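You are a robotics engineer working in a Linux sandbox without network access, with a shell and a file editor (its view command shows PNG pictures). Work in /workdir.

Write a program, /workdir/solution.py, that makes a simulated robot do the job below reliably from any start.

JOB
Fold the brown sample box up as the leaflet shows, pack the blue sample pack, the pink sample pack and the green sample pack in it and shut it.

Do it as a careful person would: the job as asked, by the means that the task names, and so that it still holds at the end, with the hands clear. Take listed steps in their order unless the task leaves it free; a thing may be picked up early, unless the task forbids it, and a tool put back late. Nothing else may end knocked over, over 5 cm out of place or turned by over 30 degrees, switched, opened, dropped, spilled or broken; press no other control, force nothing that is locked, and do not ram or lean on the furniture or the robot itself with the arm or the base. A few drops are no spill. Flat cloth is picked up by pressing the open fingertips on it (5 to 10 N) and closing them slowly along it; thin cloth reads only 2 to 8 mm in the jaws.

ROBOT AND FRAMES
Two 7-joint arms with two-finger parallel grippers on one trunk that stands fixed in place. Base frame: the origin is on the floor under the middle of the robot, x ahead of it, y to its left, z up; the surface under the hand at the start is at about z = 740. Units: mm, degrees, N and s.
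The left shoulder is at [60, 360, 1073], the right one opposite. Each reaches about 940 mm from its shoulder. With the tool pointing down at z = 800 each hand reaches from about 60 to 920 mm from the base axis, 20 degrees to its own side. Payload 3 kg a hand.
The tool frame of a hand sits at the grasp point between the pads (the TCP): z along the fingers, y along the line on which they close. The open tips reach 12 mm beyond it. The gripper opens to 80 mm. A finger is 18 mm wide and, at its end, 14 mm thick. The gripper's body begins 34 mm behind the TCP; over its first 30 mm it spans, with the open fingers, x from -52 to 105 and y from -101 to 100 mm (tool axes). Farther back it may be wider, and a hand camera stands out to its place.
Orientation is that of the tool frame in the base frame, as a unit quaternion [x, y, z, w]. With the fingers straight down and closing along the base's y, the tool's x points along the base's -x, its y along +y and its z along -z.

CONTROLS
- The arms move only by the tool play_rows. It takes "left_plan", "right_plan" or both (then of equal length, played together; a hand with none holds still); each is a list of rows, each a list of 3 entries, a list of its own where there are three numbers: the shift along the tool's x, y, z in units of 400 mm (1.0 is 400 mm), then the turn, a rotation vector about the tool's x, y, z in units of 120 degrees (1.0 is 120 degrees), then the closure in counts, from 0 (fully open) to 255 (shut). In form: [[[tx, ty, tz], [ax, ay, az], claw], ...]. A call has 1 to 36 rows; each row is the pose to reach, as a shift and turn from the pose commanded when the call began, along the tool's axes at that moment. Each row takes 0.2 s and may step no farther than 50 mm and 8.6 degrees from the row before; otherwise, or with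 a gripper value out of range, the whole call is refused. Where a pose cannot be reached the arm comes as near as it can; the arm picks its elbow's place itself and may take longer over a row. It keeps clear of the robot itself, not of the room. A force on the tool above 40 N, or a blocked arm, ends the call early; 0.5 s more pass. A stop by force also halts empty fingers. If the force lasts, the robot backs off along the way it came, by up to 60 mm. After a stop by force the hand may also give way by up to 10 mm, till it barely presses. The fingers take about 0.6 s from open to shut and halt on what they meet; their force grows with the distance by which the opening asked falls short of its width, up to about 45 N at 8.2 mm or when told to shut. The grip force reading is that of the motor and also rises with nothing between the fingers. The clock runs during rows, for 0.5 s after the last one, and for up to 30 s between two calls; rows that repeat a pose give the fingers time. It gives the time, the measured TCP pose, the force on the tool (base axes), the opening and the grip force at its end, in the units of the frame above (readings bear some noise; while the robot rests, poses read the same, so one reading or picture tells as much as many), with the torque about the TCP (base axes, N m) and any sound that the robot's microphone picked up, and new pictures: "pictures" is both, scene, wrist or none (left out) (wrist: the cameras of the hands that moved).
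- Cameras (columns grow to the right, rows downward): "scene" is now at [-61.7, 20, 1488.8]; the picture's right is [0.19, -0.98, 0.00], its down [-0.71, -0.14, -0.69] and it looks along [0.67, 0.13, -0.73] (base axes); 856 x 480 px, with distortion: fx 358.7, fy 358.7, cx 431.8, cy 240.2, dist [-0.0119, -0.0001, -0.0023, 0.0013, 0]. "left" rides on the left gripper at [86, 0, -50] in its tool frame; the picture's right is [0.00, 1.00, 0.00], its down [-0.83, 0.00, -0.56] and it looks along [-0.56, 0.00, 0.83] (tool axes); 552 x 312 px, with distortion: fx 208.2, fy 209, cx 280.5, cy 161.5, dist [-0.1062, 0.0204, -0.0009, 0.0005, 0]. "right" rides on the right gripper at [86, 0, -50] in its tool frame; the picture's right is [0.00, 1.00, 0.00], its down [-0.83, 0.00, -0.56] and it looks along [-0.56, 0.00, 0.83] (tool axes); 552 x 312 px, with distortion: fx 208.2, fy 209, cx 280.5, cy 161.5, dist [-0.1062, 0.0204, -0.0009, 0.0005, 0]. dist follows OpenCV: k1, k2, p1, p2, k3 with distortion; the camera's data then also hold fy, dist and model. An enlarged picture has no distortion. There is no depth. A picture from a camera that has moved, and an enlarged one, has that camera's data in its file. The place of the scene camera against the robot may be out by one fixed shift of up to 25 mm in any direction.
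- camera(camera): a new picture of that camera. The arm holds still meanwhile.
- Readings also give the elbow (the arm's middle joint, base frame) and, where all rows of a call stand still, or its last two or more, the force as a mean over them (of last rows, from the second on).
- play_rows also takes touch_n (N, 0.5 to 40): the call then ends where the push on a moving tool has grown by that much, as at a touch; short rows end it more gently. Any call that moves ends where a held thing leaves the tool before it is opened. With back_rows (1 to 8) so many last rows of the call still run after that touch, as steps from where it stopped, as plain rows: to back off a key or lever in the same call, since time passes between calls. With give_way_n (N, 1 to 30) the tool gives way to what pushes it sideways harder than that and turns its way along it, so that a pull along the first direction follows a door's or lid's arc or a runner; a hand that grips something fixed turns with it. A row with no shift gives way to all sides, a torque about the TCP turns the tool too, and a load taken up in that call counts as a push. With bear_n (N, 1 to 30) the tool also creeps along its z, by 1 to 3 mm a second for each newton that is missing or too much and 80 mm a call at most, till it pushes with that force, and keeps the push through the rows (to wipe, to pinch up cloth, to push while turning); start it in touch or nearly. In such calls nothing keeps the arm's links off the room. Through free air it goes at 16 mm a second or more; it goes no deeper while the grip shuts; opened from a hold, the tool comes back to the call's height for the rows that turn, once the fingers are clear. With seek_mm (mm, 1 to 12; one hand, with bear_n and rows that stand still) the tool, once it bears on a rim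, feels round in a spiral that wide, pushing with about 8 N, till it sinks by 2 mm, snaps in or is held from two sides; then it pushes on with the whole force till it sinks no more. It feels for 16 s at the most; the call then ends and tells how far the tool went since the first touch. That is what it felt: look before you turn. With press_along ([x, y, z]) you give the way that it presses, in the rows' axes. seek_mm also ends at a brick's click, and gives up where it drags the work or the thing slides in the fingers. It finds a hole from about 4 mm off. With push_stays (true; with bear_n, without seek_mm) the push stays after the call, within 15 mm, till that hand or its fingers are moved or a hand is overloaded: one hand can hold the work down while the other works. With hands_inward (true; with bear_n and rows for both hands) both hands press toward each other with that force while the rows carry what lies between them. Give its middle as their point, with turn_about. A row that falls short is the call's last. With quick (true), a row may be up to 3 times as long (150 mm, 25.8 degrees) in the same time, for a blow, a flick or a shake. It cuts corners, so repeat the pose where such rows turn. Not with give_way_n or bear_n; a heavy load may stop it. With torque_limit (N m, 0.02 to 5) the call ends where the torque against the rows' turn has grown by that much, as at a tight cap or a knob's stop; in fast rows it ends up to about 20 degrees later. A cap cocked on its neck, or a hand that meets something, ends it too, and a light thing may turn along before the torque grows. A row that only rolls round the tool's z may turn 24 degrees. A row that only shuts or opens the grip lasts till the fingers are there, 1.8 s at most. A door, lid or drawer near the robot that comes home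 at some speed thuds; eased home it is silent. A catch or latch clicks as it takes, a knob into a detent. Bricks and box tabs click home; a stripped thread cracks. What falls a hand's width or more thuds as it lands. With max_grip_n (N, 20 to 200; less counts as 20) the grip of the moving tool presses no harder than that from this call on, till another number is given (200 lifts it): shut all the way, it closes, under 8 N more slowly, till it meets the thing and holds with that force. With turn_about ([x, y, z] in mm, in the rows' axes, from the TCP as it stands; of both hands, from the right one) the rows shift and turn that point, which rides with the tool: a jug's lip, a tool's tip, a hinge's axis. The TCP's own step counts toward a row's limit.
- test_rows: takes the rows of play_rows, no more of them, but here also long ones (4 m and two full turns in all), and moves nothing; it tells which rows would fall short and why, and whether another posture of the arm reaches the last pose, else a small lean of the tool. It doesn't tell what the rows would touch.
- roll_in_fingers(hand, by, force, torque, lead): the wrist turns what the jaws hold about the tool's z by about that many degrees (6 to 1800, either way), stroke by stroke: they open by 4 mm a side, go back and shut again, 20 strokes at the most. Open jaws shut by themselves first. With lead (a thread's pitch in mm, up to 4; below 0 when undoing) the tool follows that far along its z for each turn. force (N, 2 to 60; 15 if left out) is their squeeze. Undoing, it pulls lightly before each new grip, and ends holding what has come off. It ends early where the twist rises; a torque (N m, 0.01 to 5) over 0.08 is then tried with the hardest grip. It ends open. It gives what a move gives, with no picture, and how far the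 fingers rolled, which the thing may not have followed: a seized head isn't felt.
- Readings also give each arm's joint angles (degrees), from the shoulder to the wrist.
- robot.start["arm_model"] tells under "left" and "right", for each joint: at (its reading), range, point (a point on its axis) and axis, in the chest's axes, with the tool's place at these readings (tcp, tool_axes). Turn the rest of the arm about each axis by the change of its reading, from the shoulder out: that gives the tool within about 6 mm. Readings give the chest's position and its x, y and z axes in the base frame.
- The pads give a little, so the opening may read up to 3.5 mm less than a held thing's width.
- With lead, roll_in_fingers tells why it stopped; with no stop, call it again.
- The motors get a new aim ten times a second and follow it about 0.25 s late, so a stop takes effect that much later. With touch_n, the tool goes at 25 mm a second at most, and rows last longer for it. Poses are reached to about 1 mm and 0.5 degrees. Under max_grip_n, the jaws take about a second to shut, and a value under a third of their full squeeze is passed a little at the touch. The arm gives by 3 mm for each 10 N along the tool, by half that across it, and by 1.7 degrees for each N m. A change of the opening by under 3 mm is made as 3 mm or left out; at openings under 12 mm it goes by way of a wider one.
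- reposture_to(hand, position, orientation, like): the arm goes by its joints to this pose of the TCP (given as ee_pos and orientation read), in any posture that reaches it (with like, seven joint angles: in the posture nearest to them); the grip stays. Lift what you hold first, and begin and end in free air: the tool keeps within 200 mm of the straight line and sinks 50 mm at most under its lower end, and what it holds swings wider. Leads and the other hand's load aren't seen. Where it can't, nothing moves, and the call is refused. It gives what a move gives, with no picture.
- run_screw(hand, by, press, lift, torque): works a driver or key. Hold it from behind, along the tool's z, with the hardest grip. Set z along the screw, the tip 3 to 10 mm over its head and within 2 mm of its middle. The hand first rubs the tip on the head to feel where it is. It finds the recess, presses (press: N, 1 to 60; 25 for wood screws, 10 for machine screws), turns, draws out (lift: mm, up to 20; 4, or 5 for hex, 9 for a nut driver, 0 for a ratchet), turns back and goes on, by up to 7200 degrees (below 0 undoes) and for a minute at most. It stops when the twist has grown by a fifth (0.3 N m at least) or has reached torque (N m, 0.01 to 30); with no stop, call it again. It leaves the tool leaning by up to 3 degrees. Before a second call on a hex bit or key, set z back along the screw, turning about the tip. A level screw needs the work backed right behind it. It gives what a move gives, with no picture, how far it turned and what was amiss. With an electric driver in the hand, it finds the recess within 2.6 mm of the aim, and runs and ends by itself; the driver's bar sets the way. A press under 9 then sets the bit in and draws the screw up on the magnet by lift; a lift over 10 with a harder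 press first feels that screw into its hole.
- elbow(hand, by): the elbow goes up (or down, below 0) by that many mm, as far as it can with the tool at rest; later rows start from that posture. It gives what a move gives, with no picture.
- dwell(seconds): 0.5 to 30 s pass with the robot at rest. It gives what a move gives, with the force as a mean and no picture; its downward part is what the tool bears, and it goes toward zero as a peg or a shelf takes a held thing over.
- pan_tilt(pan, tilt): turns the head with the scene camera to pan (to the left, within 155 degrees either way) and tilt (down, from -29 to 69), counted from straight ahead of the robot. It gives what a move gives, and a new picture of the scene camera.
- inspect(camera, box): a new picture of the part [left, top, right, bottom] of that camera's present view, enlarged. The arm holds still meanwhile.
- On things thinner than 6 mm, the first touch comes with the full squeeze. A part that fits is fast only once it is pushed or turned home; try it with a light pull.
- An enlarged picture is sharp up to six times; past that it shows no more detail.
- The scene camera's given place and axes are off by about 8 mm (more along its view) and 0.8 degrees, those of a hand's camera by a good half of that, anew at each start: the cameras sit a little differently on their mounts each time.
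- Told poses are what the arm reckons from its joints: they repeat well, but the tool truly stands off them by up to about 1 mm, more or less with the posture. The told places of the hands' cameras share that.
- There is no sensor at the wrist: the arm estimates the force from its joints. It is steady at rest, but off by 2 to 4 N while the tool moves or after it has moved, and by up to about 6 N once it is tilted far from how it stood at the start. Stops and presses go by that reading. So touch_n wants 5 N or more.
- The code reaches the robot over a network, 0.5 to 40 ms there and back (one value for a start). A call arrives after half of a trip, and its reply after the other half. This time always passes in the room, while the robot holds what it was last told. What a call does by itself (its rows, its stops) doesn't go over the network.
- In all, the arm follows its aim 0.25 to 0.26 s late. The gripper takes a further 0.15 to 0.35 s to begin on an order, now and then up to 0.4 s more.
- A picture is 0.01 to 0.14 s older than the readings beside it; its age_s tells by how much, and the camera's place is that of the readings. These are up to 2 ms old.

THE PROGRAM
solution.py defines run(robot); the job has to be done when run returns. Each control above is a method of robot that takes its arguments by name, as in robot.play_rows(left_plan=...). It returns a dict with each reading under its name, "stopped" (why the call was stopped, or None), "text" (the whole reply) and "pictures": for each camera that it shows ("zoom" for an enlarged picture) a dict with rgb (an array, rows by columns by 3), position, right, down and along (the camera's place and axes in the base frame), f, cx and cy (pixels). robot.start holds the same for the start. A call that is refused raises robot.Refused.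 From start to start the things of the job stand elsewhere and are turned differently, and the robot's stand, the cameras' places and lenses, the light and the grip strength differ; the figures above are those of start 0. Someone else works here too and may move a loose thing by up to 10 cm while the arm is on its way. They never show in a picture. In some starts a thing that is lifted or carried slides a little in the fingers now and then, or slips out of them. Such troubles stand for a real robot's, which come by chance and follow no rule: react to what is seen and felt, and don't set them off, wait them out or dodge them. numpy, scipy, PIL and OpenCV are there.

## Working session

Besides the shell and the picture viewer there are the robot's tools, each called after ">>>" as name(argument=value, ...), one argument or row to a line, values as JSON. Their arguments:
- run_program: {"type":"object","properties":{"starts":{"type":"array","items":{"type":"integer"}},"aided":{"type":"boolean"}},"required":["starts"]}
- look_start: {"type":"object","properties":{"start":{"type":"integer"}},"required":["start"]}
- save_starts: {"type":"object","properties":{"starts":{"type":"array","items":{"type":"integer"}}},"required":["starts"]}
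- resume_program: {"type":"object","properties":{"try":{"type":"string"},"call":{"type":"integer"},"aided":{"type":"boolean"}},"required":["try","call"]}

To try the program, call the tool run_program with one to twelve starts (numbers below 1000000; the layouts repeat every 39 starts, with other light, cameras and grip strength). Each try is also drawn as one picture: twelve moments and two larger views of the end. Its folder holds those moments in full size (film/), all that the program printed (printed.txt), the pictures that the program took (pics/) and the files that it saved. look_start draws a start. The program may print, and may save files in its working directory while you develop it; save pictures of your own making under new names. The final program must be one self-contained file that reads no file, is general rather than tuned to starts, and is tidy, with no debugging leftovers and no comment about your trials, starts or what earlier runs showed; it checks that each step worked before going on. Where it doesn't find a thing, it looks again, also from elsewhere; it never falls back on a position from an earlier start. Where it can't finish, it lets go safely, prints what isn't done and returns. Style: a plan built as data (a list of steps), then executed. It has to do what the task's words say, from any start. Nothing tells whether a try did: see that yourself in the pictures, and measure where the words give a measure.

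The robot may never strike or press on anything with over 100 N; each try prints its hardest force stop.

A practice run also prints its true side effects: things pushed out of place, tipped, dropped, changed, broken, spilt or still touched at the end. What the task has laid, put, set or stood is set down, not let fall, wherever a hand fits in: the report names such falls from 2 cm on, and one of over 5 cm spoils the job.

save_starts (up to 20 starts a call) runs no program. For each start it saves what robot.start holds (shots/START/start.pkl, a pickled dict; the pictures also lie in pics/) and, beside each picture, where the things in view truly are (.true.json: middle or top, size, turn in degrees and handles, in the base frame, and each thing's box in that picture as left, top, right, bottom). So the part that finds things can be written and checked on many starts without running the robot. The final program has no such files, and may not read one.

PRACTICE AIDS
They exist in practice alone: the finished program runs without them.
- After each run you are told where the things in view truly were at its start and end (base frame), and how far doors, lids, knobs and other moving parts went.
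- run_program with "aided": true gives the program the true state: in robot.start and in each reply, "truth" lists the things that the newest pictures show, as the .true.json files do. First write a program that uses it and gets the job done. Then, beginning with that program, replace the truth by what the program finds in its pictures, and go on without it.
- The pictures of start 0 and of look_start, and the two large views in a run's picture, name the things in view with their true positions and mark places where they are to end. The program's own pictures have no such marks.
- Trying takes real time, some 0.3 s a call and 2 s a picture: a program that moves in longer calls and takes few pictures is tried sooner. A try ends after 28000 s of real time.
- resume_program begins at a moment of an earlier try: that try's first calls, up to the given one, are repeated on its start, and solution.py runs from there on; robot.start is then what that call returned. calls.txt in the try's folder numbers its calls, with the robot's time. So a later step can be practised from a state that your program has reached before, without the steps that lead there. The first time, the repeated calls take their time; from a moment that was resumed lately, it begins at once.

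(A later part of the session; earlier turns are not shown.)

```bash
cd /workdir && cat src/b_eyes.py
```

```text
# ------------------------------------------------------------------------- model of the box

def mirrored(outline):
    return [(-x, y) for x, y in outline]


def symmetric(half):
    return half + mirrored(half[::-1])


def both_sides(name, parent, outline):
    """A pair of panels; {} in the parent's name stands for the side."""
    return {f'{side} {name}': (parent.format(side), points)
            for side, points in (('near', outline), ('far', mirrored(outline)))}


# Each panel's parent and its outline on the flat blank, from one end of its crease to the other.
# The crease between the floor and the back wall stays on the table, and their angles count from it.
OUTLINES = {
    'floor': ('table', symmetric([(91.5, 81.6), (91.5, -81.6)])),
    **both_sides('side', 'floor', [(91.5, -78.2), (139.6, -78.2), (139.6, 78.2), (91.5, 78.2)]),
    **both_sides('front ear', '{} side', [(95, -78.2), (95, -139), (127.7, -139), (137.7, -119), (137.7, -78.2)]),
    **both_sides('back ear', '{} side', [(95, 78.2), (95, 134), (127.7, 134), (137.7, 114), (137.7, 78.2)]),
    'front wall': ('floor', symmetric([(93, -81.6), (93, -129.7)])),
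    'wall top': ('front wall', symmetric([(88.5, -129.7), (88.5, -136.5)])),
    'inner wall': ('wall top', symmetric([(88.5, -136.5), (86, -184.5)])),
    'back wall': ('table', symmetric([(91.5, 81.6), (91.5, 129.7)])),
    'lid': ('back wall', symmetric([(87, 129.7), (87, 282.7)])),
    **both_sides('wing', 'lid', [(87, 133.5), (101, 141), (116, 158), (127, 180), (127, 262), (87, 276)]),
    'flap': ('lid', symmetric([(83, 282.7), (70.5, 322)])),
}


class Panel:
    """A convex piece of the blank, in the box frame as it lies flat."""

    def __init__(self, parent, outline):
        points = np.array([(x, y, CARD / 2) for x, y in outline])
        edges = np.roll(points, -1, axis=0) - points
        normals = np.cross(edges, UP) / np.linalg.norm(edges, axis=1, keepdims=True)
        self.normals = normals * np.sign(normals[0] @ (points[0] - points.mean(0)))
        self.limits = (self.normals * points).sum(1)
        self.parent, self.hinge = parent, points[0]
        self.axis = np.cross(UP, self.normals[-1])
        self.corners = np.concatenate([points - UP * CARD / 2, points + UP * CARD / 2])
        samples = [(start + unit(edge) * way, normal) for start, edge, normal in zip(points, edges, self.normals)
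                   for way in np.arange(RIM_STEP / 2, np.linalg.norm(edge), RIM_STEP)]
        self.rim, self.outward = map(np.array, zip(*samples))

    def contains(self, points):
        return (points @ self.normals.T < self.limits).all(1)

    def rim_clear_of(self, panels, distance):
        """The points of the rim, and their normals, that have none of these panels so far beyond them."""
        free = ~np.any([panel.contains(self.rim + self.outward * distance) for panel in panels], axis=0)
        return self.rim[free], self.outward[free]


RIM_STEP = 2.5
PANELS = {name: Panel(*entry) for name, entry in OUTLINES.items()}
CUT_EDGES = {name: panel.rim_clear_of(PANELS.values(), 0.3) for name, panel in PANELS.items()}
BLANK_OUTLINE = [np.concatenate(part) for part in zip(*(p.rim_clear_of(PANELS.values(), 9) for p in PANELS.values()))]


def placed_panels(box, angles):
    """Turn and shift that take each panel from the flat blank to the base frame."""
    places = {}
    for name, panel in PANELS.items():
        (R, shift), fold = places.get(panel.parent, (box.R, box.origin)), turn(panel.axis, angles[name])
        places[name] = R @ fold, shift + R @ (panel.hinge - fold @ panel.hinge)
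    return places


def solids(places):
    return [PANELS[name].corners @ R.T + shift for name, (R, shift) in places.items()]


def visible_cut_edges(places, eye):
    """Points on the cut edges that can be seen from eye, and how squarely each one is seen."""
    points = np.concatenate([CUT_EDGES[name][0] @ R.T + shift for name, (R, shift) in places.items()])
    normals = np.concatenate([CUT_EDGES[name][1] @ R.T for name, (R, _) in places.items()])
    rays = (eye - points) / np.linalg.norm(eye - points, axis=1, keepdims=True)
    facing = (rays * normals).sum(1)
    points, rays, facing = points[facing > 0], rays[facing > 0], facing[facing > 0]
    for name, (R, shift) in places.items():
        start, way = (points - shift) @ R, rays @ R
        length = (CARD / 2 - start[:, 2]) / (way[:, 2] + 1e-9)
        facing[(length > 0.5) & PANELS[name].contains(start + way * length[:, None])] = 0
    return points, facing


class Pack(Frame):
    """A pack with the middle of its underside so far over the table, and one end raised by pitch."""

    def __init__(self, x, y, yaw, underside=0.0, pitch=0.0):
        super().__init__(x, y, yaw)
        self.underside, self.pitch = underside, pitch

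    def corners(self):
        signs = [(a, b, c) for a in (-1, 1) for b in (-1, 1) for c in (-1, 1)]
        corners = signs * (vec(*PACK) / 2 - 0.7) @ turn((0, 1, 0), self.pitch)
        return self.to_base(corners + UP * (self.underside + PACK[2] / 2))


# ---------------------------------------------------------------------------------- pictures

# A tint is a pair of log colour ratios, which shade and exposure leave alone; these count from the table's.
TINT_AXES = np.array([(0.75, 1), (-1, 0), (0.25, -1)], np.float32)
ROOM_TINT = (0.065, 0.05)       # the median of a wide view
TINTS = {'table': (0, 0), 'card': (0.12, 0.5), 'blue': (-0.11, -0.52), 'pink': (0.32, 0.22), 'green': (-0.24, -0.09)}

GRID = 4.0       # mm per cell in a map of the table
MAP_X, MAP_Y = np.meshgrid(np.arange(150, 1100, GRID), np.arange(-900, 750, GRID), indexing='ij')


def sample(image, pixels, outside=0.0):
    pixels = np.asarray(pixels, np.float32)
    grid = pixels if pixels.ndim == 3 else pixels[None]
    values = cv2.remap(image, grid, None, cv2.INTER_LINEAR, borderValue=outside)
    return values.reshape(pixels.shape[:-1] + image.shape[2:])


def filled(shape, outlines):
    """A mask of the convex hulls of these sets of pixels."""
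    mask = np.zeros(shape, np.uint8)
    for pixels in outlines:
        cv2.fillConvexPoly(mask, cv2.convexHull((np.clip(pixels, -4000, 4000) * 16).astype(np.int32)), 1, shift=4)
    return mask


def disc(radius):
    return cv2.getStructuringElement(cv2.MORPH_ELLIPSE, (2 * radius + 1,) * 2)


def climb(score, start, steps, halvings=3):
    """Searches along one value after the other, in ever smaller steps; gives the best values and their score."""
    values, best = np.array(start, float), score(start)
    for level in range(halvings + 1):
        for _ in range(6):
            before = best
            for step in np.diag(steps)[np.flatnonzero(steps)] / 2 ** level:
                for sign in (1, -1):
                    while (trial := score(values + sign * step)) > best:
                        values, best = values + sign * step, trial
            if best == before:
                break
    return values, best


class Camera:
    """What is learnt about a camera: how it sits on its mount (shift, then turn) and the tint it gives the table."""

    def __init__(self, spread):
        self.spread, self.error, self.tint = np.repeat(spread, 3), np.zeros(6), np.zeros(2)


class View:
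    """A picture without distortion, and the camera that took it."""

    def __init__(self, picture, camera):
        self.camera, rgb = camera, picture['rgb']
        fx, fy = picture['f'], picture.get('fy', picture['f'])
        self.K = np.array([(fx, 0, picture['cx']), (0, fy, picture['cy']), (0, 0, 1)])
        if 'dist' in picture:
            rgb = cv2.undistort(rgb, self.K, vec(*picture['dist']))
        self.told_place = vec(*picture['position'])
        self.told_axes = np.column_stack([picture[axis] for axis in ('right', 'down', 'along')])
        levels = np.log(cv2.GaussianBlur(rgb.astype(np.float32), (0, 0), 0.8) + 4)
        self.shape, self.light, self.tint = rgb.shape[:2], levels.mean(2), levels @ TINT_AXES
        self.correct(camera.error)

    def correct(self, error):
        self.eye = self.told_place + self.told_axes @ error[:3]
        self.axes = self.told_axes @ Rotation.from_rotvec(np.radians(error[3:])).as_matrix()

    def project(self, points):
        rays = (points - self.eye) @ self.axes @ self.K.T
        return rays[..., :2] / np.maximum(rays[..., 2:], 1)

    def on_level(self, rays, height):
        return self.eye + rays * (TABLE + height - self.eye[2]) / np.minimum(rays[..., 2:], -1e-3)

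    def points_at(self, pixels, height):
        return self.on_level(np.insert(pixels, 2, 1, axis=-1) @ np.linalg.inv(self.K).T @ self.axes.T, height)

    def from_above(self, image, height=0):
        return sample(image, self.project(np.dstack([MAP_X, MAP_Y, np.full_like(MAP_X, TABLE + height)])))

    def likeness(self, name):
        """From 1 for pixels of this tint to -1 for those of another one."""
        tint = self.tint - self.camera.tint.astype(np.float32)
        off = {n: np.hypot(tint[..., 0] - a, tint[..., 1] - b) for n, (a, b) in TINTS.items()}
        own, size = off.pop(name), np.hypot(*TINTS[name])
        rival = np.minimum(np.min(list(off.values()), axis=0), size)
        return np.clip((rival - own) / size * 1.6, -1, 1).astype(np.float32)

    def covered(self, bodies):
        return filled(self.shape, [self.project(corners) for corners in bodies])

    def learn_tint(self, card):
        self.camera.tint = np.median(self.tint[self.covered(card) > 0], axis=0) - TINTS['card']


# ---------------------------------------------------------------------------- finding the box

def search_table(view, angles, near, yaws):
    """Where on the table a box of this shape covers most card, to a few mm and degrees, and what share."""
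    half = int(360 / GRID)
    card = np.pad(view.from_above(view.likeness('card')), half)
    found = []
    for yaw in yaws:
        shadows = [view.on_level(corners - view.eye, 0) - near.origin
                   for corners in solids(placed_panels(Frame(near.x, near.y, yaw), angles))]
        stencil = filled((2 * half + 1,) * 2, [points[:, 1::-1] / GRID + half for points in shadows])
        _, score, _, (column, line) = cv2.minMaxLoc(cv2.matchTemplate(card, stencil.astype(np.float32), cv2.TM_CCORR))
        found.append((score - abs(wrap(yaw - near.yaw)), Frame(MAP_X[line, column], MAP_Y[line, column], yaw),
                      score / stencil.sum()))
    return max(found, key=lambda entry: entry[0])[1:]


Fit = namedtuple('Fit', 'score box angles')


class BoxMatcher:
    """Scores a box against an enlarged picture: card within its outline, dotted flutes along its cut edges."""

    def __init__(self, view):
        self.view, self.card = view, view.likeness('card')
        xx, yy, xy = (cv2.Sobel(view.light, cv2.CV_32F, *order) for order in ((2, 0), (0, 2), (1, 1)))
        dots = cv2.GaussianBlur(np.sqrt(np.abs(xx * yy - xy * xy)), (0, 0), 1.3)
        self.flutes = np.minimum(dots, 0.4) * cv2.dilate((self.card > 0).astype(np.uint8), disc(3)) - 0.08

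    def score(self, box, angles):
        places = placed_panels(box, angles)
        mask = self.view.covered(solids(places))
        points, facing = visible_cut_edges(places, self.view.eye)
        edges = sample(self.flutes, self.view.project(points)) @ np.minimum(2 * facing, 1)
        return cv2.mean(self.card, mask)[0] * cv2.countNonZero(mask) + 80 * edges

    def refine(self, box, angles, names, step):
        def unpack(values):
            return Frame(*values[:3]), {**angles, **dict(zip(names, values[3:]))}

        values, score = climb(lambda v: self.score(*unpack(v)), [box.x, box.y, box.yaw] + [angles[n] for n in names],
                              step * vec(1, 1, 0.5, *[1.5] * len(names)), 2)
        return Fit(score, *unpack(values))

    def fit(self, box, angles, loose):
        """Each loose panel is tried at all angles, and taken to be at another one only for a clear gain."""
        score, box, angles = self.refine(box, angles, [], 3)
        for name in loose:
            trials = [{**angles, name: angle} for angle in np.arange(0, 112, 2.5)]
            gains = [self.score(box, trial) - 4 * min(abs(trial[name] - angles[name]), 20) for trial in trials]
            if max(gains) > score:
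                angles = trials[np.argmax(gains)]
                score = self.score(box, angles)
        return self.refine(box, angles, loose, 1.5)


def outline_in(view, blank, reach_px):
    """Points of the flat blank's outline, with the place and the normal of the edge that the view shows for each."""
    points, outward = BLANK_OUTLINE
    hidden_face = ((view.eye - blank.to_base(points)) * (outward @ blank.R.T)).sum(1) < 0
    points = points + UP * CARD / 2 * hidden_face[:, None]
    pixels = view.project(blank.to_base(points))
    along = view.project(blank.to_base(points + np.cross(UP, outward))) - pixels
    normals = along[:, ::-1] * (1, -1) / np.linalg.norm(along, axis=1, keepdims=True)
    normals *= np.sign(((view.project(blank.to_base(points + outward)) - pixels) * normals).sum(1, keepdims=True))
    ways = np.linspace(-reach_px, reach_px, 41)
    profiles = sample(view.likeness('card'), pixels[:, None] + ways[:, None] * normals[:, None], np.nan)
    clean = (profiles[:, :5].mean(1) > 0.4) & (profiles[:, -5:].mean(1) < -0.4) & np.isfinite(profiles).all(1)
    edge = pixels + normals * reach_px * profiles.mean(1, keepdims=True)
    return points[clean], edge[clean], normals[clean]


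def calibrate(views, blanks):
    """Finds the blank's place and each camera's error together, from the outline in all the views."""
    cameras = list(dict.fromkeys(view.camera for view in views))
    spread = np.concatenate([camera.spread for camera in cameras])

    def misses(values):
        blank, errors = Frame(*values[:3]), dict(zip(cameras, values[3:].reshape(-1, 6)))
        found = [values[3:] / spread]
        for view, (points, edge, normals) in zip(views, outlines):
            view.correct(errors[view.camera])
            off = ((view.project(blank.to_base(points)) - edge) * normals).sum(1)
            found.append(0.5 * off / (1 + off ** 2) ** 0.25)
        return np.concatenate(found)

    values = np.concatenate([(blanks[-1].x, blanks[-1].y, blanks[-1].yaw)] + [camera.error for camera in cameras])
    for reach_px in (9, 5, 4):
        outlines = [outline_in(view, blank, reach_px) for view, blank in zip(views, blanks)]
        values = least_squares(misses, values).x
        miss = np.sqrt(np.mean(misses(values) ** 2))
        blanks = [Frame(*values[:3])] * len(views)
    for camera, error in zip(cameras, values[3:].reshape(-1, 6)):
        camera.error = error
    return blanks[0] if miss < 0.4 and min(len(points) for points, _, _ in outlines) > 100 else None


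def bare_table(view):
    """The cells of the map that show the table, which is greener than what is round it."""
    redness = view.from_above(view.tint[..., 0] - np.float32(view.camera.tint[0]) - 0.03)
    return cv2.GaussianBlur(redness, (0, 0), 1.0) < -0.002


def table_edges(table):
    """x of the table's front edge and y of its left one."""
    xs, ys = MAP_X[:, 0], MAP_Y[0]
    share = table[:, (ys > -600) & (ys < 280)].mean(1)
    steps = (share[6:] - share[:-6])[xs[3:-3] < 650]
    front = xs[3 + np.argmax(np.convolve(steps, np.ones(5), 'same'))] + 12     # its front face is in view too
    share = table[(xs > front + 10) & (xs < front + 300)].mean(0)
    steps = (share[:-6] - share[6:]) * (ys[3:-3] > 150)
    return front, ys[3 + np.argmax(np.convolve(steps, np.ones(5), 'same'))]


# -------------------------------------------------------------------------- finding the packs

def pack_patches(view, allowed, height=PACK[2]):
    """For each colour, the hull of the patch at an allowed place that has the most of it."""
    patches, taken = {}, np.zeros(view.shape, np.uint8)
    for colour in ('pink', 'green', 'blue'):       # blue comes last: all labels have a blue band
        likeness = view.likeness(colour)
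        pixels = cv2.medianBlur(((likeness > 0) & (taken == 0)).astype(np.uint8), 3)
        _, labels, stats, _ = cv2.connectedComponentsWithStats(cv2.dilate(pixels, disc(6)))
        most = 450       # mm2
        for label in np.flatnonzero(stats[1:, cv2.CC_STAT_AREA] > 250) + 1:
            patch = (labels == label) & (pixels > 0)
            hull = cv2.convexHull(np.argwhere(patch)[:, ::-1].astype(np.float32))[:, 0]
            points, fill = view.points_at(hull, height), likeness[patch].sum() / max(cv2.contourArea(hull), 1)
            area = cv2.contourArea(points[:, :2].astype(np.float32))
            if fill > 0.15 and most < area * fill and area < 15000 and allowed(points.mean(0)):
                most, patches[colour] = area * fill, hull
        if colour in patches:
            taken |= cv2.dilate(filled(view.shape, [patches[colour]]), disc(1))
    return patches


def rough_pack(view, patch, underside=0):
    (x, y), (a, b), angle = cv2.minAreaRect(view.points_at(patch, underside + 13)[:, :2].astype(np.float32))
    return Pack(x, y, angle if a > b else angle + 90, underside)


class Sighting:
    """A pack's patch in a view; hidden marks where something nearer may cover more of it."""

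    def __init__(self, view, patch, hidden=0):
        inside = filled(view.shape, [patch])
        self.view, self.area = view, inside.sum()
        self.worth = cv2.GaussianBlur(np.where(inside, 1, hidden - 1.0).astype(np.float32), (0, 0), 1.0)

    def score(self, pack):
        mask = self.view.covered([pack.corners()])
        return cv2.mean(self.worth, mask)[0] * cv2.countNonZero(mask) / self.area


def fit_pack(sightings, guess, steps):
    """Lays the pack's outline on its patches; steps are along it, across it, in yaw, in height and in pitch."""
    def unpack(values):
        return Pack(*guess.to_base((*values[:2], 0))[:2], *values[2:])

    values, score = climb(lambda v: np.mean([sighting.score(unpack(v)) for sighting in sightings]),
                          (0, 0, guess.yaw, guess.underside, guess.pitch), steps)
    return unpack(values), score


# -------------------------------------------------------------------------------------- eyes

class Eyes:
    """Keeps track of the table, the box and the packs."""

    def __init__(self, arms):
        self.arms = arms
        self.cameras = {'scene': Camera((15, 0.8)), 'left': Camera((4, 0.45)), 'right': Camera((4, 0.45))}
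        self.edge = self.left = self.box = None     # the table's front edge and left edge, the box frame
        self.obstacles = None                       # points taken up by the leaflet, or beyond the table
        self.angles, self.packs, self.sightings = dict.fromkeys(PANELS, 0.0), {}, {}
        self.window = self.card_seen = None         # the last close look at the box

    def view(self, camera):
        return View(self.arms.call('camera', camera=camera)['pictures'][camera], self.cameras[camera])

    def enlarged(self):
        reply = self.arms.call('inspect', camera='scene', box=self.window)
        return View(reply['pictures']['zoom'], self.cameras['scene'])

    def close_look(self, wide, bodies):
        pixels = wide.project(np.concatenate(bodies))
        size = np.array([250, 140])
        corner = np.clip((pixels.min(0) + pixels.max(0) - size) / 2, 0, wide.shape[::-1] - size).astype(int)
        self.window = [*corner.tolist(), *(corner + size).tolist()]
        view = self.enlarged()
        self.card_seen = cv2.dilate((view.likeness('card') > -0.3).astype(np.uint8), disc(2))
        return view

    def box_in_place(self):
        """A box that has been moved shows card where there was none."""
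        fresh = ((self.enlarged().likeness('card') > 0.4) & (self.card_seen == 0)).astype(np.uint8)
        return cv2.morphologyEx(fresh, cv2.MORPH_OPEN, disc(1)).sum() < 200

    def view_from_above(self, hand, target, bearing):
        """The hand's camera looks at target from this bearing, as far as the arm reaches."""
        way = target[:2] + 110 * heading(bearing) - SHOULDER[hand]
        place = SHOULDER[hand] + unit(way) * min(np.linalg.norm(way), 740)
        self.arms.travel({hand: Pose(vec(*place, TABLE + 240), axes(-UP, vec(*(place - target[:2]), 0)), 80)}, 240)
        self.arms.wait(0.5)
        return self.view(hand)

    def panned_views(self):
        for pan in (-4, -4, -35, 25):
            yield View(self.arms.call('pan_tilt', pan=pan, tilt=48)['pictures']['scene'], self.cameras['scene'])

    def find_blank(self):
        for wide in self.panned_views():
            wide.camera.tint = np.median(wide.tint, axis=(0, 1)) - ROOM_TINT
            blank, share = search_table(wide, self.angles, Frame(600, -100, 180), range(0, 360, 3))
            if share > 0.5:
                return wide, blank
        raise Trouble('the flat box is nowhere to be seen')

    def blank_in(self, view, rough):
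        """The card also tells the camera's colour cast."""
        view.learn_tint(solids(placed_panels(rough, self.angles)))
        blank, _ = search_table(view, self.angles, rough, rough.yaw + np.arange(-4, 5))
        view.learn_tint(solids(placed_panels(blank, self.angles)))
        return blank

    def survey(self):
        """Finds the flat blank, and learns the cameras' errors by looking at it from several sides."""
        for _ in range(3):
            wide, rough = self.find_blank()
            views = [self.close_look(wide, solids(placed_panels(rough, self.angles)))]
            for hand, bearings in (('right', (290, 225, 160)), ('left', (110, 190))):
                views += [self.view_from_above(hand, rough.to_base((0, 70, 0)), bearing) for bearing in bearings]
                self.arms.park(hand)
            if self.box_in_place():
                self.box = calibrate(views, [self.blank_in(view, rough) for view in views])
                if self.box:
                    return self.map_table()
        raise Trouble('the views of the flat box do not agree')

    def map_table(self):
        view = self.view('scene')
        table = bare_table(view)
        self.edge, self.left = table_edges(table)
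        self.look()
        bodies = solids(placed_panels(self.box, self.angles)) + [pack.corners() for pack in self.packs.values()]
        known = view.from_above(cv2.dilate(view.covered(bodies), disc(2))) > 0
        unknown = (~table & ~known & (MAP_X > self.edge + 100)).astype(np.uint8)
        large = cv2.morphologyEx(unknown, cv2.MORPH_OPEN, disc(10)) > 0
        self.obstacles = np.column_stack([MAP_X[large], MAP_Y[large]])

    def find_box(self, guesses):
        """A wide view that shows the box and, for each guess at its angles, its rough place and how well it fits."""
        for wide in chain([self.view('scene')], self.panned_views()):
            found = [(*search_table(wide, angles, self.box, self.box.yaw + np.arange(-180, 180, 4)), angles)
                     for angles in guesses]
            if max(share for _, share, _ in found) > 0.3:
                return wide, found
        raise Trouble('the box is nowhere to be seen')

    def look(self, shapes=()):
        """Measures the box and the packs anew; shapes are the angles that some panels may have got to."""
        loose = [name for name in PANELS if shapes and all(name in shape for shape in shapes)]
        if self.angles['back wall'] > 10 and 'back wall' not in loose:
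            loose.insert(0, 'back wall')      # it sags under the lid's weight
        wide, found = self.find_box([{**self.angles, **shape} for shape in ({}, *shapes)])
        box, _, angles = max(found, key=lambda entry: entry[1])
        close = self.close_look(wide, solids(placed_panels(box, angles)))
        matcher = BoxMatcher(close)
        fits = [matcher.fit(box, angles, loose) for box, _, angles in found]
        _, self.box, self.angles = max(fits, key=lambda fit: fit.score)
        if self.angles['lid'] < 10:
            self.find_packs(wide, close)

    def on_table(self, point, margin=-35):
        return self.edge + margin < point[0] < self.edge + 560 and -800 < point[1] < self.left - margin

    def in_tray(self, pack):
        x, y, _ = self.box.to_local(pack.origin)
        return abs(x) < SIDE_X and abs(y) < END_Y

    def lying_flat(self, view, patch):
        return rough_pack(view, patch, CARD * self.in_tray(rough_pack(view, patch)))

    def packs_in(self, view):
        """The packs that lie wholly within the view, taken to lie flat, each with its sighting."""
        def distance(points):
            return np.linalg.norm((points.mean(0) - view.eye)[:2])

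        patches, found = pack_patches(view, self.on_table), {}
        walls = [body for body in solids(placed_panels(self.box, self.angles)) if body[:, 2].max() > TABLE + 15]
        rough = {colour: self.lying_flat(view, patch) for colour, patch in patches.items()}
        for colour, patch in patches.items():
            if patch.min() > 3 and (patch.max(0) < np.subtract(view.shape[::-1], 4)).all():
                nearer = [body for body in walls + [pack.corners() for pack in rough.values()]
                          if distance(body) < distance(rough[colour].corners()) - 10]
                sighting = Sighting(view, patch, view.covered(nearer))
                found[colour] = fit_pack([sighting], rough[colour], (4, 4, 4, 0, 0))[0], sighting
        return found

    def find_packs(self, *views):
        """Later views count for more.  A pack in the tray may be covered; for any other, the left hand looks round."""
        found = {c: (pack, self.sightings[c]) for c, pack in self.packs.items() if self.in_tray(pack)}
        for view in views:
            found.update(self.packs_in(view))
        for x, y, bearing in ((170, 300, 150), (170, 50, 150), (330, 100, 130), (170, -250, 120)):
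            if len(found) < len(COLOURS):
                found = {**self.packs_in(self.view_from_above('left', vec(self.edge + x, y), bearing)), **found}
        self.arms.park()
        if len(found) < len(COLOURS):
            raise Trouble(' and '.join(f'the {c} pack' for c in COLOURS if c not in found) + ' cannot be found')
        for colour in COLOURS:
            self.packs[colour], self.sightings[colour] = found[colour]

    def pack_below(self, hand, colour):
        """A pack whose outline is not that of a flat one leans on something; the earlier view then helps."""
        view, last = self.view(hand), self.packs[colour]
        patch = pack_patches(view, lambda point: np.linalg.norm(point - last.origin) < 200).get(colour)
        if patch is None:
            raise Trouble(f'the {colour} pack is no longer there')
        sighting, start = Sighting(view, patch), rough_pack(view, patch, 25)
        pack, score = fit_pack([sighting], self.lying_flat(view, patch), (4, 4, 4, 0, 0))
        if score < 0.86:
            both = [sighting, self.sightings[colour]]
            fits = [fit_pack(both, Pack(start.x, start.y, yaw, 25, 25), (4,) * 5) for yaw in range(0, 360, 45)]
            raised, better = max(fits, key=lambda fit: fit[1])
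            if better > score and raised.underside > pack.underside + 5:
                pack = raised
        self.packs[colour] = pack
        return pack

    def pack_in_hand(self, hand, colour):
        """Where the held pack is; it may have slid along the pads."""
        view, pose = self.view(hand), self.arms.measured(hand)
        yaw = np.degrees(np.arctan2(pose.R[1, 0], pose.R[0, 0]))
        held = Pack(*pose.p[:2], yaw, pose.p[2] - TABLE - TIP - GRIP_HEIGHT)
        patch = pack_patches(view, lambda point: True, held.underside + PACK[2] / 2).get(colour)
        if patch is None or self.packs[colour].pitch:
            return held
        return fit_pack([Sighting(view, patch)], held, (6, 0, 0, 0, 0))[0]
```

```bash
cd /workdir && python3 - <<'E'
import cv2,numpy as np
d='runs/121_start4055/pics/'
ims=[]
for n in (179,193,230,267,295,332):
    im=cv2.imread(d+f'{n}_zoom.png'); print(im.shape)
    h,w=im.shape[:2]
    im=im[int(h*.2):int(h*.85),int(w*.2):int(w*.62)]
    im=cv2.resize(im,(600,520),interpolation=cv2.INTER_CUBIC); im=cv2.convertScaleAbs(im,alpha=1.5)
    cv2.putText(im,str(n),(3,20),0,.7,(0,255,255),2); ims.append(im)
cv2.imwrite('m.png',np.vstack([np.hstack(ims[:3]),np.hstack(ims[3:])]))
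E
sed -n 164,232p runs/121_start4055/calls.txt | tr '\n' ';'; cat src/z_debug.py; cat dev/off.py
```

```text
(479, 856, 3)
(479, 856, 3)
(479, 856, 3)
(479, 856, 3)
(479, 856, 3)
(479, 856, 3)
164 293.9 s camera;165 294.5 s inspect;166 298.9 s play_rows;167 298.9 s inspect;168 300.3 s play_rows;169 301.4 s play_rows;170 302.1 s play_rows;171 309.9 s play_rows;172 312.2 s play_rows;173 313.5 s play_rows;174 315.3 s play_rows;175 317.6 s play_rows;176 319.4 s play_rows;177 320.9 s play_rows;178 322.6 s play_rows;179 324.4 s play_rows;180 326.1 s play_rows;181 328.2 s play_rows;182 330.0 s play_rows;183 331.3 s play_rows;184 332.4 s play_rows;185 333.4 s play_rows;186 334.1 s play_rows;187 338.2 s play_rows;188 342.3 s play_rows;189 346.9 s play_rows;190 348.6 s play_rows;191 349.7 s play_rows;192 351.3 s play_rows;193 352.8 s play_rows;194 353.7 s play_rows;195 358.2 s play_rows;196 359.2 s reposture_to;197 360.2 s reposture_to;198 360.2 s camera;199 361.5 s inspect;200 367.5 s play_rows;201 367.5 s inspect;202 368.9 s play_rows;203 370.1 s play_rows;204 370.8 s play_rows;205 375.5 s play_rows;206 376.9 s play_rows;207 378.2 s play_rows;208 380.2 s play_rows;209 382.0 s play_rows;210 383.7 s play_rows;211 385.4 s play_rows;212 387.2 s play_rows;213 388.7 s play_rows;214 390.6 s play_rows;215 392.4 s play_rows;216 394.1 s play_rows;217 396.2 s play_rows;218 398.0 s play_rows;219 399.3 s play_rows;220 400.4 s play_rows;221 401.3 s play_rows;222 405.5 s play_rows;223 409.6 s play_rows;224 414.1 s play_rows;225 415.9 s play_rows;226 417.0 s play_rows;227 418.5 s play_rows;228 420.1 s play_rows;229 421.0 s play_rows;230 424.8 s play_rows;231 427.6 s reposture_to;232 427.6 s camera;# ======== debug overlay
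import pickle as _pk, os as _os, traceback as _tb
np.set_printoptions(precision=1,suppress=True,linewidth=200)
TRUTH={}; _LOG=open('log.txt','w'); _PICS=[]; _J=[None]
def log(*a): print(*a,file=_LOG,flush=True)
_NAMES={'right side':'near side','left side':'far side','right front ear':'near front ear','left front ear':'far front ear','right back ear':'near back ear','left back ear':'far back ear',
 'right lid wing':'near wing','left lid wing':'far wing','lid flap':'flap'}
_ORD=['floor','near side','far side','near front ear','far front ear','near back ear','far back ear','front wall','wall top','inner wall','near wing','far wing','flap','back wall','lid']
_ab=lambda n:'TIP' if n=='floor' else ''.join(w[0] for w in n.split()).upper()
def _tang():
    o={}
    for n,t in TRUTH.items():
        if 'now' in t: n=n.replace('brown sample box ',''); o[_NAMES.get(n,n)]=t['now']
    return o
def _state():
    b=TRUTH.get('brown sample box'); a=_tang()
    if not b: return ''
    return f"box({b['centre'][0]:.0f},{b['centre'][1]:.0f},{b['yaw']%360:.0f}"+(f",t{b['tilt']}" if b.get('tilt') else '')+") "+' '.join(f"{_ab(n)}{a[n]:.0f}" for n in _ORD if abs(a.get(n,0))>2)
def _packs():
    b=TRUTH.get('brown sample box'); o=''
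    if not b: return ''
    B=Frame(*b['centre'][:2],b['yaw'])
    for c in COLOURS:
        t=TRUTH.get(c+' sample pack')
        if t: p=B.to_local(t['centre']); o+=f" {c[0]}({p[0]:.0f},{p[1]:.0f},{p[2]:.0f},{wrap(t['yaw']-B.yaw,180):.0f}"+(f",t{t['tilt']}" if t.get('tilt') else '')+")"
    return o
_call=Arms.call; _N=[0]
def _dcall(s,control,**kw):
    _N[0]+=1
    if not TRUTH:
        for t in s.robot.start.get('truth') or []: TRUTH[t['name']]=t
    r=_call(s,control,**kw)
    for t in r.get('truth') or []: TRUTH[t['name']]=dict(t,n=_N[0])
    if r.get('pictures') and SAVE:
        _pk.dump(dict(control=control,kw={k:v for k,v in kw.items() if 'plan' not in k},pictures={k:{a:(cv2.imencode('.png',b)[1] if a=='rgb' else b) for a,b in c.items()} for k,c in r['pictures'].items()},truth=dict(TRUTH),n=_N[0],step=_STEP[0],aim={h:tuple(s.aim[h]) for h in HANDS},read={k:v for k,v in s.readings.items() if k.startswith(('left_','right_'))}),open(f'p{_N[0]:04d}.pkl','wb'))
    ex=[l[:200] for l in r['text'].split('\n') if any(w in l for w in('heard','leant','out of reach'))]
    if r['stopped'] and 'as much as' not in r['stopped']: ex.append(r['stopped'][:70]+' '+''.join(l[-24:] for l in r['text'].split('\n') if 'hardest' in l))
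    if ex: log('   !',_N[0],*ex)
    if VERBOSE and any(v in _STEP[0] for v in VERBOSE) and control=='play_rows':
        B=_J[0].eyes.box if _J[0] else Frame(0,0,0); f=lambda v:'['+' '.join(f'{x:.1f}' for x in v)+']'
        log('     ',_N[0],*[f"{h[0].upper()}{f(B.to_local(s.measured(h).p))} f{f(B.R.T@s.force(h))} w{s.width(h):.1f} g{s.readings[h+'_gripper_force']:.0f}" for h in HANDS if h+'_plan' in kw],_state() if r.get('truth') else '')
    return r
Arms.call=_dcall; _STEP=['start']
_carry=carry_out
_DEPTH=[0]
def carry_out(job,step):
    _J[0]=job; top=not _DEPTH[0]
    if top:
        if FROM[0] and FROM[0] not in step.what: return True
        FROM[0]=None
        if UNTIL and UNTIL in step.what: return False
    act=step.act; acted=[]
    def a(k):
        acted.append(k); _STEP[0]=step.what
        log(f"{_N[0]} t{job.arms.readings['clock']:.0f} {'' if top else 'NEED# '}{step.what}"+(f' #{k+1}' if k else ''),('<- '+_state()+' '+_cmp(job)+(_packs() if 'pack' in step.what else '')) if k or not top else '')
        try: act(k)
        except Trouble as e: log('   TROUBLE',str(e)[:200]); raise
    _DEPTH[0]+=1
    try: ok=_carry(job,step._replace(act=a))
    except Trouble as e: log('   FAILED with',e); raise
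    finally: _DEPTH[0]-=1
    if acted: log('   ','ok' if ok else 'FAILED',_state(),_packs() if any(w in step.what for w in('pack','lid')) else '',_cmp(job))
    return ok
def _cmp(job):
    E=job.eyes; b=TRUTH.get('brown sample box'); T=_tang()
    if not b: return f"seen({E.box.x:.0f},{E.box.y:.0f},{E.box.yaw%360:.0f}) "+' '.join(f"{_ab(n)}{E.angles[n]:.0f}" for n in _ORD if E.angles[n]>2)+''.join(f" {c[0]}({E.box.to_local(p.origin)[0]:.0f},{E.box.to_local(p.origin)[1]:.0f},{wrap(p.yaw-E.box.yaw,180):.0f})" for c,p in E.packs.items() if any(w in _STEP[0] for w in('pack','room')))
    tip=b.get('tilt') or 0; T['floor']=tip; T['back wall']=T.get('back wall',0)-tip; b=dict(b,centre=vec(*b['centre'])-turn(UP,b['yaw'])@vec(0,END_Y*(1-heading(tip)[0]),0))
    return f"err({E.box.x-b['centre'][0]:.1f},{E.box.y-b['centre'][1]:.1f},{wrap(E.box.yaw-b['yaw']):.1f}) "+' '.join(f"{_ab(n)}{E.angles[n]-T.get(n,0):+.0f}" for n in _ORD if n in T and abs(E.angles[n]-T[n])>4 and (n not in('wall top','inner wall') or 'roll' in _STEP[0]))
_cs=Job.choose_station
def _dcs(s):
    _cs(s)
    if RESUME: s.station=Frame(*RESUME['station'],180); s.berth=Frame(max(s.station.x,s.eyes.edge+115),s.station.y,180)
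    log(f'edge {s.eyes.edge:.0f} left {s.eyes.left:.0f} station {s.station.x:.0f} {s.station.y:.0f}',_state(),_packs(),_cmp(s))
Job.choose_station=_dcs
_sv=Eyes.survey
def _dsv(s):
    if not RESUME: return _sv(s)
    for k,(e,t) in RESUME['cams'].items():
        if k!='zoom': s.cameras[k].error,s.cameras[k].tint=vec(*e),vec(*t)
    s.edge,s.left,s.box,s.obstacles=RESUME['edge'],RESUME['left'],Frame(*RESUME['box']),np.zeros((0,2)); s.angles.update(RESUME['angles']); s.arms.clicks=2*(s.angles['front wall']>80)
    s.packs={c:Pack(*p) for c,p in RESUME['packs'].items()}; s.sightings=dict.fromkeys(COLOURS)
    s.look(LOOK)
LOOK=()
Eyes.survey=_dsv
_run=run
def run(robot):
    try: _run(robot)
    except Exception: log(_tb.format_exc()); raise
    log('end',_N[0])
DROPS=[]
_carryp=Job.carry
def _dcarry(s,goal,sag):
    B=s.eyes.box
    if DROPS and abs(B.to_local(goal.p)[1])<30 and 'pack the '+DROPS[0][0] in _STEP[0]:
        _,x,y,dyaw=DROPS.pop(0); log('   DROP',x,y,dyaw)
        _carryp(s,Pose(B.to_base((x,y,goal.p[2]-TABLE)),turn(UP,dyaw)@goal.R,0),sag); s.arms.grip('left',50); s.arms.wait(1); s.arms.go('left',s.arms.aim['left'].raised(30)); s.arms.grip('left',0); raise Trouble('dropped')
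    _carryp(s,goal,sag)
Job.carry=_dcarry
_pb=Eyes.pack_below
def _dpb(s,hand,c):
    p=_pb(s,hand,c); q=s.box.to_local(p.origin)
    if p.underside>3: log(f'   below {c} ({q[0]:.0f},{q[1]:.0f},{p.underside+9:.0f},{wrap(p.yaw-s.box.yaw,180):.0f}) true',_packs())
    return p
Eyes.pack_below=_dpb
SPLIT=[]
_mv=Arms.move
def _dmv(s,paths,step=45.0,**o):
    if SPLIT and SPLIT[0]<=_N[0]<=SPLIT[1] and len(list(paths.values())[0])>1:
        for ps in zip(*paths.values()): _mv(s,{h:[p] for h,p in zip(paths,ps)},step,**o)
    else: _mv(s,paths,step,**o)
Arms.move=_dmv
ABORT=[]
_mv2=Arms.move
def _dmv2(s,paths,step=45.0,**o):
    _mv2(s,paths,step,**o)
    if ABORT and 'shut' in _STEP[0] and _tang().get('lid',0)>ABORT[0]: ABORT.pop(0); raise Trouble('aborted')
Arms.move=_dmv2
CUT=[]
_mv3=Arms.move
def _dmv3(s,paths,step=45.0,**o):
    if CUT and 'roll' in _STEP[0] and list(paths)==['left'] and len(paths['left'])>15:
        _mv3(s,{'left':paths['left'][:CUT.pop(0)]},step,**o); raise Trouble('cut')
    _mv3(s,paths,step,**o)
Arms.move=_dmv3
import pickle,glob,time,sys,os
os.chdir('/workdir')
exec(open('src/a_base.py').read()); exec(open('src/b_eyes.py').read())
HINGES=list(PANELS)
np.set_printoptions(precision=1,suppress=True,linewidth=200)
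NAMES={'right side':'near side','left side':'far side','right front ear':'near front ear','left front ear':'far front ear','right back ear':'near back ear','left back ear':'far back ear',
 'right lid wing':'near wing','left lid wing':'far wing','lid flap':'flap'}
ab=lambda n:''.join(w[0] for w in n.split()).upper()
def load(run):
    R=[]
    for f in sorted(glob.glob(glob.glob(f'runs/{run}')[0]+'/p*.pkl')):
        d=pickle.load(open(f,'rb')); d['cam']=list(d['pictures'])[0]; R.append(d)
    return R
def pic(d):
    c=dict(d['pictures'][d['cam']]); c['rgb']=cv2.imdecode(c['rgb'],1); return c
def tbox(d):
    b=d['truth']['brown sample box']; tip=b.get('tilt') or 0
    return Frame(*(vec(*b['centre'])-turn(UP,b['yaw'])@vec(0,END_Y*(1-heading(tip)[0]),0))[:2],b['yaw'])
def tang(d):
    o=dict.fromkeys(HINGES,0.)
    for n,t in d['truth'].items():
        if 'now' in t: n=n.replace('brown sample box ',''); o[NAMES.get(n,n)]=t['now']
    tip=d['truth']['brown sample box'].get('tilt') or 0; o['floor']=tip; o['back wall']-=tip
    return o
def parked(d): return all(np.linalg.norm(d['aim'][h][0]-rest_pose(h,0).p)<2 for h in HANDS)
def err(a,b): return vec(a.x-b.x,a.y-b.y,wrap(a.yaw-b.yaw))
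FLAT=dict.fromkeys(HINGES,0.)
def calib(R,verbose=False):
    cams={'scene':Camera((15,.8)),'left':Camera((4,.45)),'right':Camera((4,.45))}; cams['zoom']=cams['scene']
    S=[d for d in R if d['step']=='start']
    wide=View(pic([d for d in S if d['cam']=='scene'][-1]),cams['scene'])
    wide.camera.tint=np.median(wide.tint,axis=(0,1))-ROOM_TINT
    b,sc=search_table(wide,FLAT,Frame(600,-100,180),np.arange(0,360,3.))
    views=[];blanks=[]
    for d in [[d for d in S if d['cam']=='zoom'][-1]]+[d for d in S if d['cam'] in HANDS]:
        v=View(pic(d),cams[d['cam']]); v.learn_tint(solids(placed_panels(b,FLAT))); bb,s=search_table(v,FLAT,b,b.yaw+np.arange(-4,5,1.))
        v.camera.tint=np.median(v.tint[v.covered(solids(placed_panels(bb,FLAT)))>0],0)-TINTS['card']
        views.append(v); blanks.append(bb)
        if verbose: print(d['cam'],round(s,2),err(bb,tbox(S[-1])),v.camera.tint*100)
    b=calibrate(views,blanks)
    if verbose: print('calib',err(b,tbox(S[-1])),*[cams[k].error for k in ('scene','left','right')])
    return cams,b,views
def overlay(d,v,box,angles,im=None,col=(0,255,0)):
    if im is None:
        c=pic(d); im=c['rgb']
        if 'dist' in c: im=cv2.undistort(im,v.K,c['dist'])
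        im=np.ascontiguousarray(im[...,::-1])
    pl=placed_panels(box,angles); m=v.covered(solids(pl)); e=cv2.morphologyEx(m,cv2.MORPH_GRADIENT,np.ones((2,2),'u1'))>0; im[e]=col
    p,f=visible_cut_edges(pl,v.eye)
    for u in v.project(p[f>0.1][::2]): cv2.circle(im,(int(round(u[0])),int(round(u[1]))),0,(0,0,255),-1)
    return im

GRIP_HEIGHT=7.5
LATCHED={'front wall':90,'wall top':87,'inner wall':93,'near side':89,'far side':89,'near front ear':90,'far front ear':90}
def shapes_for(step):
    for k,v in {'near side':[{'near side':78}],'far side':[{'far side':78}],'front ears':[{'near front ear':80,'far front ear':80}],'fold the back ears':[{'near back ear':80,'far back ear':80}],
      'lift the front':[{'front wall':21}],'inner wall':[LATCHED,{'front wall':51,'wall top':42,'inner wall':63}],'press the back':[{'near back ear':88,'far back ear':88}],'near wing':[{'near wing':88}],'far wing':[{'far wing':88}],
      'flap':[{'flap':54}],'back wall':[{'back wall':38}],'shut':[{'back wall':88,'lid':93,'flap':85}]}.items():
        if k in step: return v
    return []
class FakeArms:
    def __init__(s): s.q={}
    def call(s,control,camera=None,**kw):
        k='zoom' if control=='inspect' else camera; return {'pictures':{k:pic(s.q[k])}}
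    def park(s,*a): pass
    def travel(s,*a): raise Trouble('would look round')
    def measured(s,h): r=s.q[h]['read']; return Pose(vec(*r[h+'_ee_pos']),Rotation.from_quat(r[h+'_orientation']).as_matrix(),0)
def tpack(d,c): t=d['truth'][c+' sample pack']; return Pack(*t['centre'][:2],t['yaw'],t['centre'][2]-TABLE-9)
def perr(a,b): return f"({a.x-b.x:.0f},{a.y-b.y:.0f},{wrap(a.yaw-b.yaw,180):.0f},z{a.underside-b.underside:.0f})"
```

View /workdir/m.png

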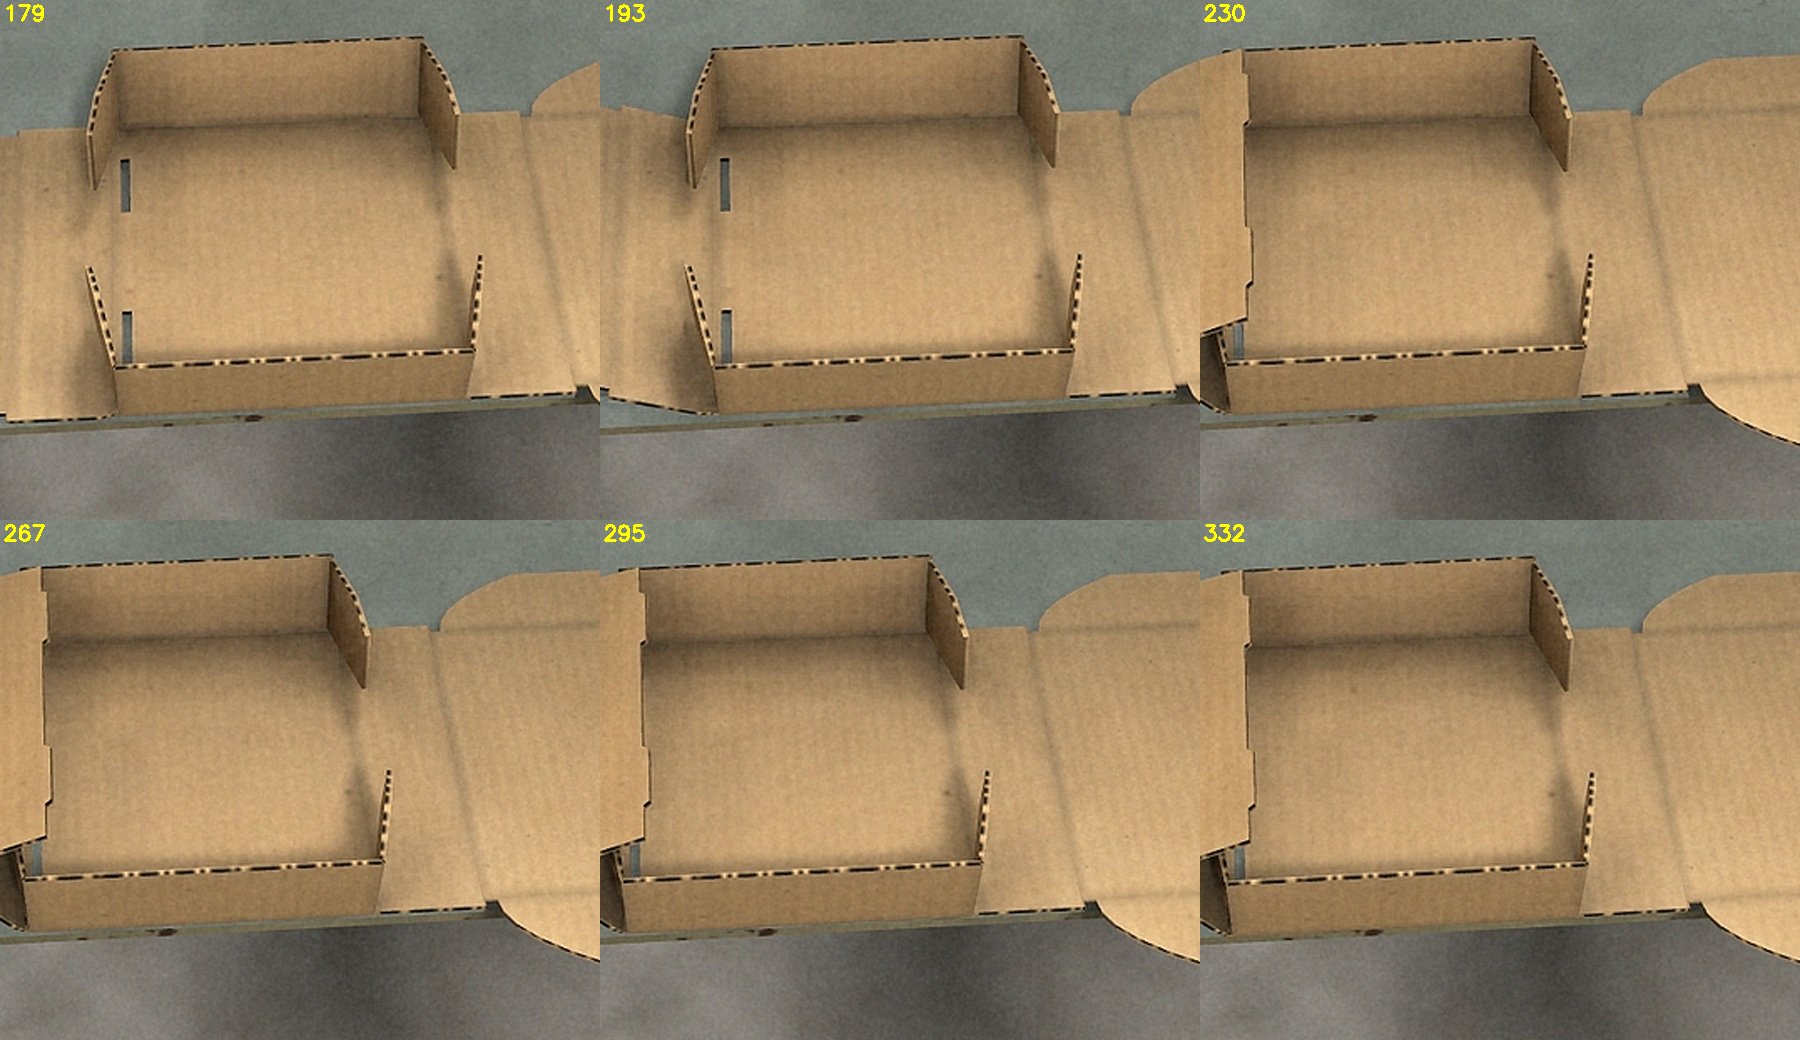

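```bash
cd /workdir && ./mk b_eyes "VERBOSE=('roll',); UNTIL='press the back ears'"
```

```text
(no output)
```

>>> run_program(
  starts=[4055],
  aided=true,
)

```text
start 4055: the program ran to its end; ended at 510 s after 295 calls; force stops 4, the hardest at 47 N; side effects: none; picture: runs/122_start4055/film.png
truly, at the start (base frame, mm): brown sample box middle [649.0, -147.0, 741.0], turned 142.0 degrees; blue sample pack middle [650.0, 159.0, 749.0], turned -18.0 degrees; brown sample box inside top [648.0, -148.0, 743.0], turned 142.0 degrees; pink sample pack middle [842.0, 187.0, 749.0], turned -109.0 degrees; green sample pack middle [541.0, 123.0, 749.0], turned -85.0 degrees; brown sample box back wall middle [583.0, -230.0, 741.0], turned to -0.0 degrees (shut 90.0, open 0.0); brown sample box lid middle [521.0, -309.0, 741.0], turned to -0.0 degrees (shut 90.0, open 0.0); brown sample box right back ear middle [493.0, -158.0, 741.0], turned to 0.0 degrees (shut 90.0, open 0.0); brown sample box right lid wing middle [436.0, -246.0, 741.0], turned to 0.0 degrees (shut 90.0, open 0.0); brown sample box left back ear middle [674.0, -301.0, 741.0], turned to 0.0 degrees (shut 90.0, open 0.0); brown sample box right side middle [558.0, -75.0, 741.0], turned to 0.0 degrees (shut 90.0, open 0.0); brown sample box left lid wing middle [602.0, -377.0, 741.0], turned to 0.0 degrees (shut 90.0, open 0.0); brown sample box lid flap middle [462.0, -384.0, 741.0], turned to 0.0 degrees (shut 90.0, open 0.0); brown sample box left side middle [740.0, -218.0, 741.0], turned to 0.0 degrees (shut 90.0, open 0.0); brown sample box front wall middle [714.0, -64.0, 741.0], turned to -0.0 degrees (shut 90.0, open 0.0); brown sample box right front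 ear middle [624.0, 9.0, 741.0], turned to -0.0 degrees (shut 90.0, open 0.0)
truly, at the end (base frame, mm): brown sample box middle [403.0, 738.0, 60.0], turned -16.0 degrees; blue sample pack middle [621.0, 239.0, 749.0], turned -90.0 degrees; brown sample box inside top [403.0, 736.0, 59.0], turned -16.0 degrees; pink sample pack middle [842.0, 187.0, 749.0], turned -109.0 degrees; green sample pack middle [742.0, 359.0, 749.0], turned -90.0 degrees
truly, parts that move: brown sample box back wall turns from 90 (shut) to 0 (open) degrees: -0 at the start, -3.3 to 13.7 on the way, -2.9 at the end; brown sample box lid turns from 90 (shut) to 0 (open) degrees: -0 at the start, -2.7 to 0.2 on the way, -2.3 at the end; brown sample box right back ear turns from 90 (shut) to 0 (open) degrees: 0 at the start, -4.6 to 137.4 on the way, 27.2 at the end; brown sample box right lid wing turns from 90 (shut) to 0 (open) degrees: 0 at the start, 0 to 0 on the way, -0 at the end; brown sample box left back ear turns from 90 (shut) to 0 (open) degrees: 0 at the start, -7.7 to 135.7 on the way, 77.4 at the end; brown sample box right side turns from 90 (shut) to 0 (open) degrees: 0 at the start, 0 to 136.8 on the way, 87.9 at the end; brown sample box left lid wing turns from 90 (shut) to 0 (open) degrees: 0 at the start, 0 to 0.3 on the way, 0.3 at the end; brown sample box lid flap turns from 90 (shut) to 0 (open) degrees: 0 at the start, 0 to 0.2 on the way, 0.2 at the end
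fold the near side up: stopped in row 2 (right hand): the force on the tool passed its limit at 40 N (the readings are from after the stop); the commanded pose is now the measured one
fold the front ears in: stopped in row 1 (right hand): the force on the tool passed its limit at 40 N (the readings are from after the stop); the commanded pose is now the measured one
fold the front ears in: stopped in row 1 (right hand): the force on the tool passed its limit at 40 N (the readings are from after the stop); the commanded pose is now the measured one
roll the inner wall over: stopped in row 4 (left hand): the force on the tool passed its limit at 47 N (the readings are from after the stop); the commanded pose is now the measured one
the box is nowhere to be seen
Not done: click the tabs in; press the back ears in; raise the back wall; fold the near wing up; fold the far wing up; fold the flap up; set the tray down; set the tray well on the table; press the tabs home; pack the blue pack; pack the pink pack; make room for the green pack; pack the green pack; leave room for the wings; shut the lid
```

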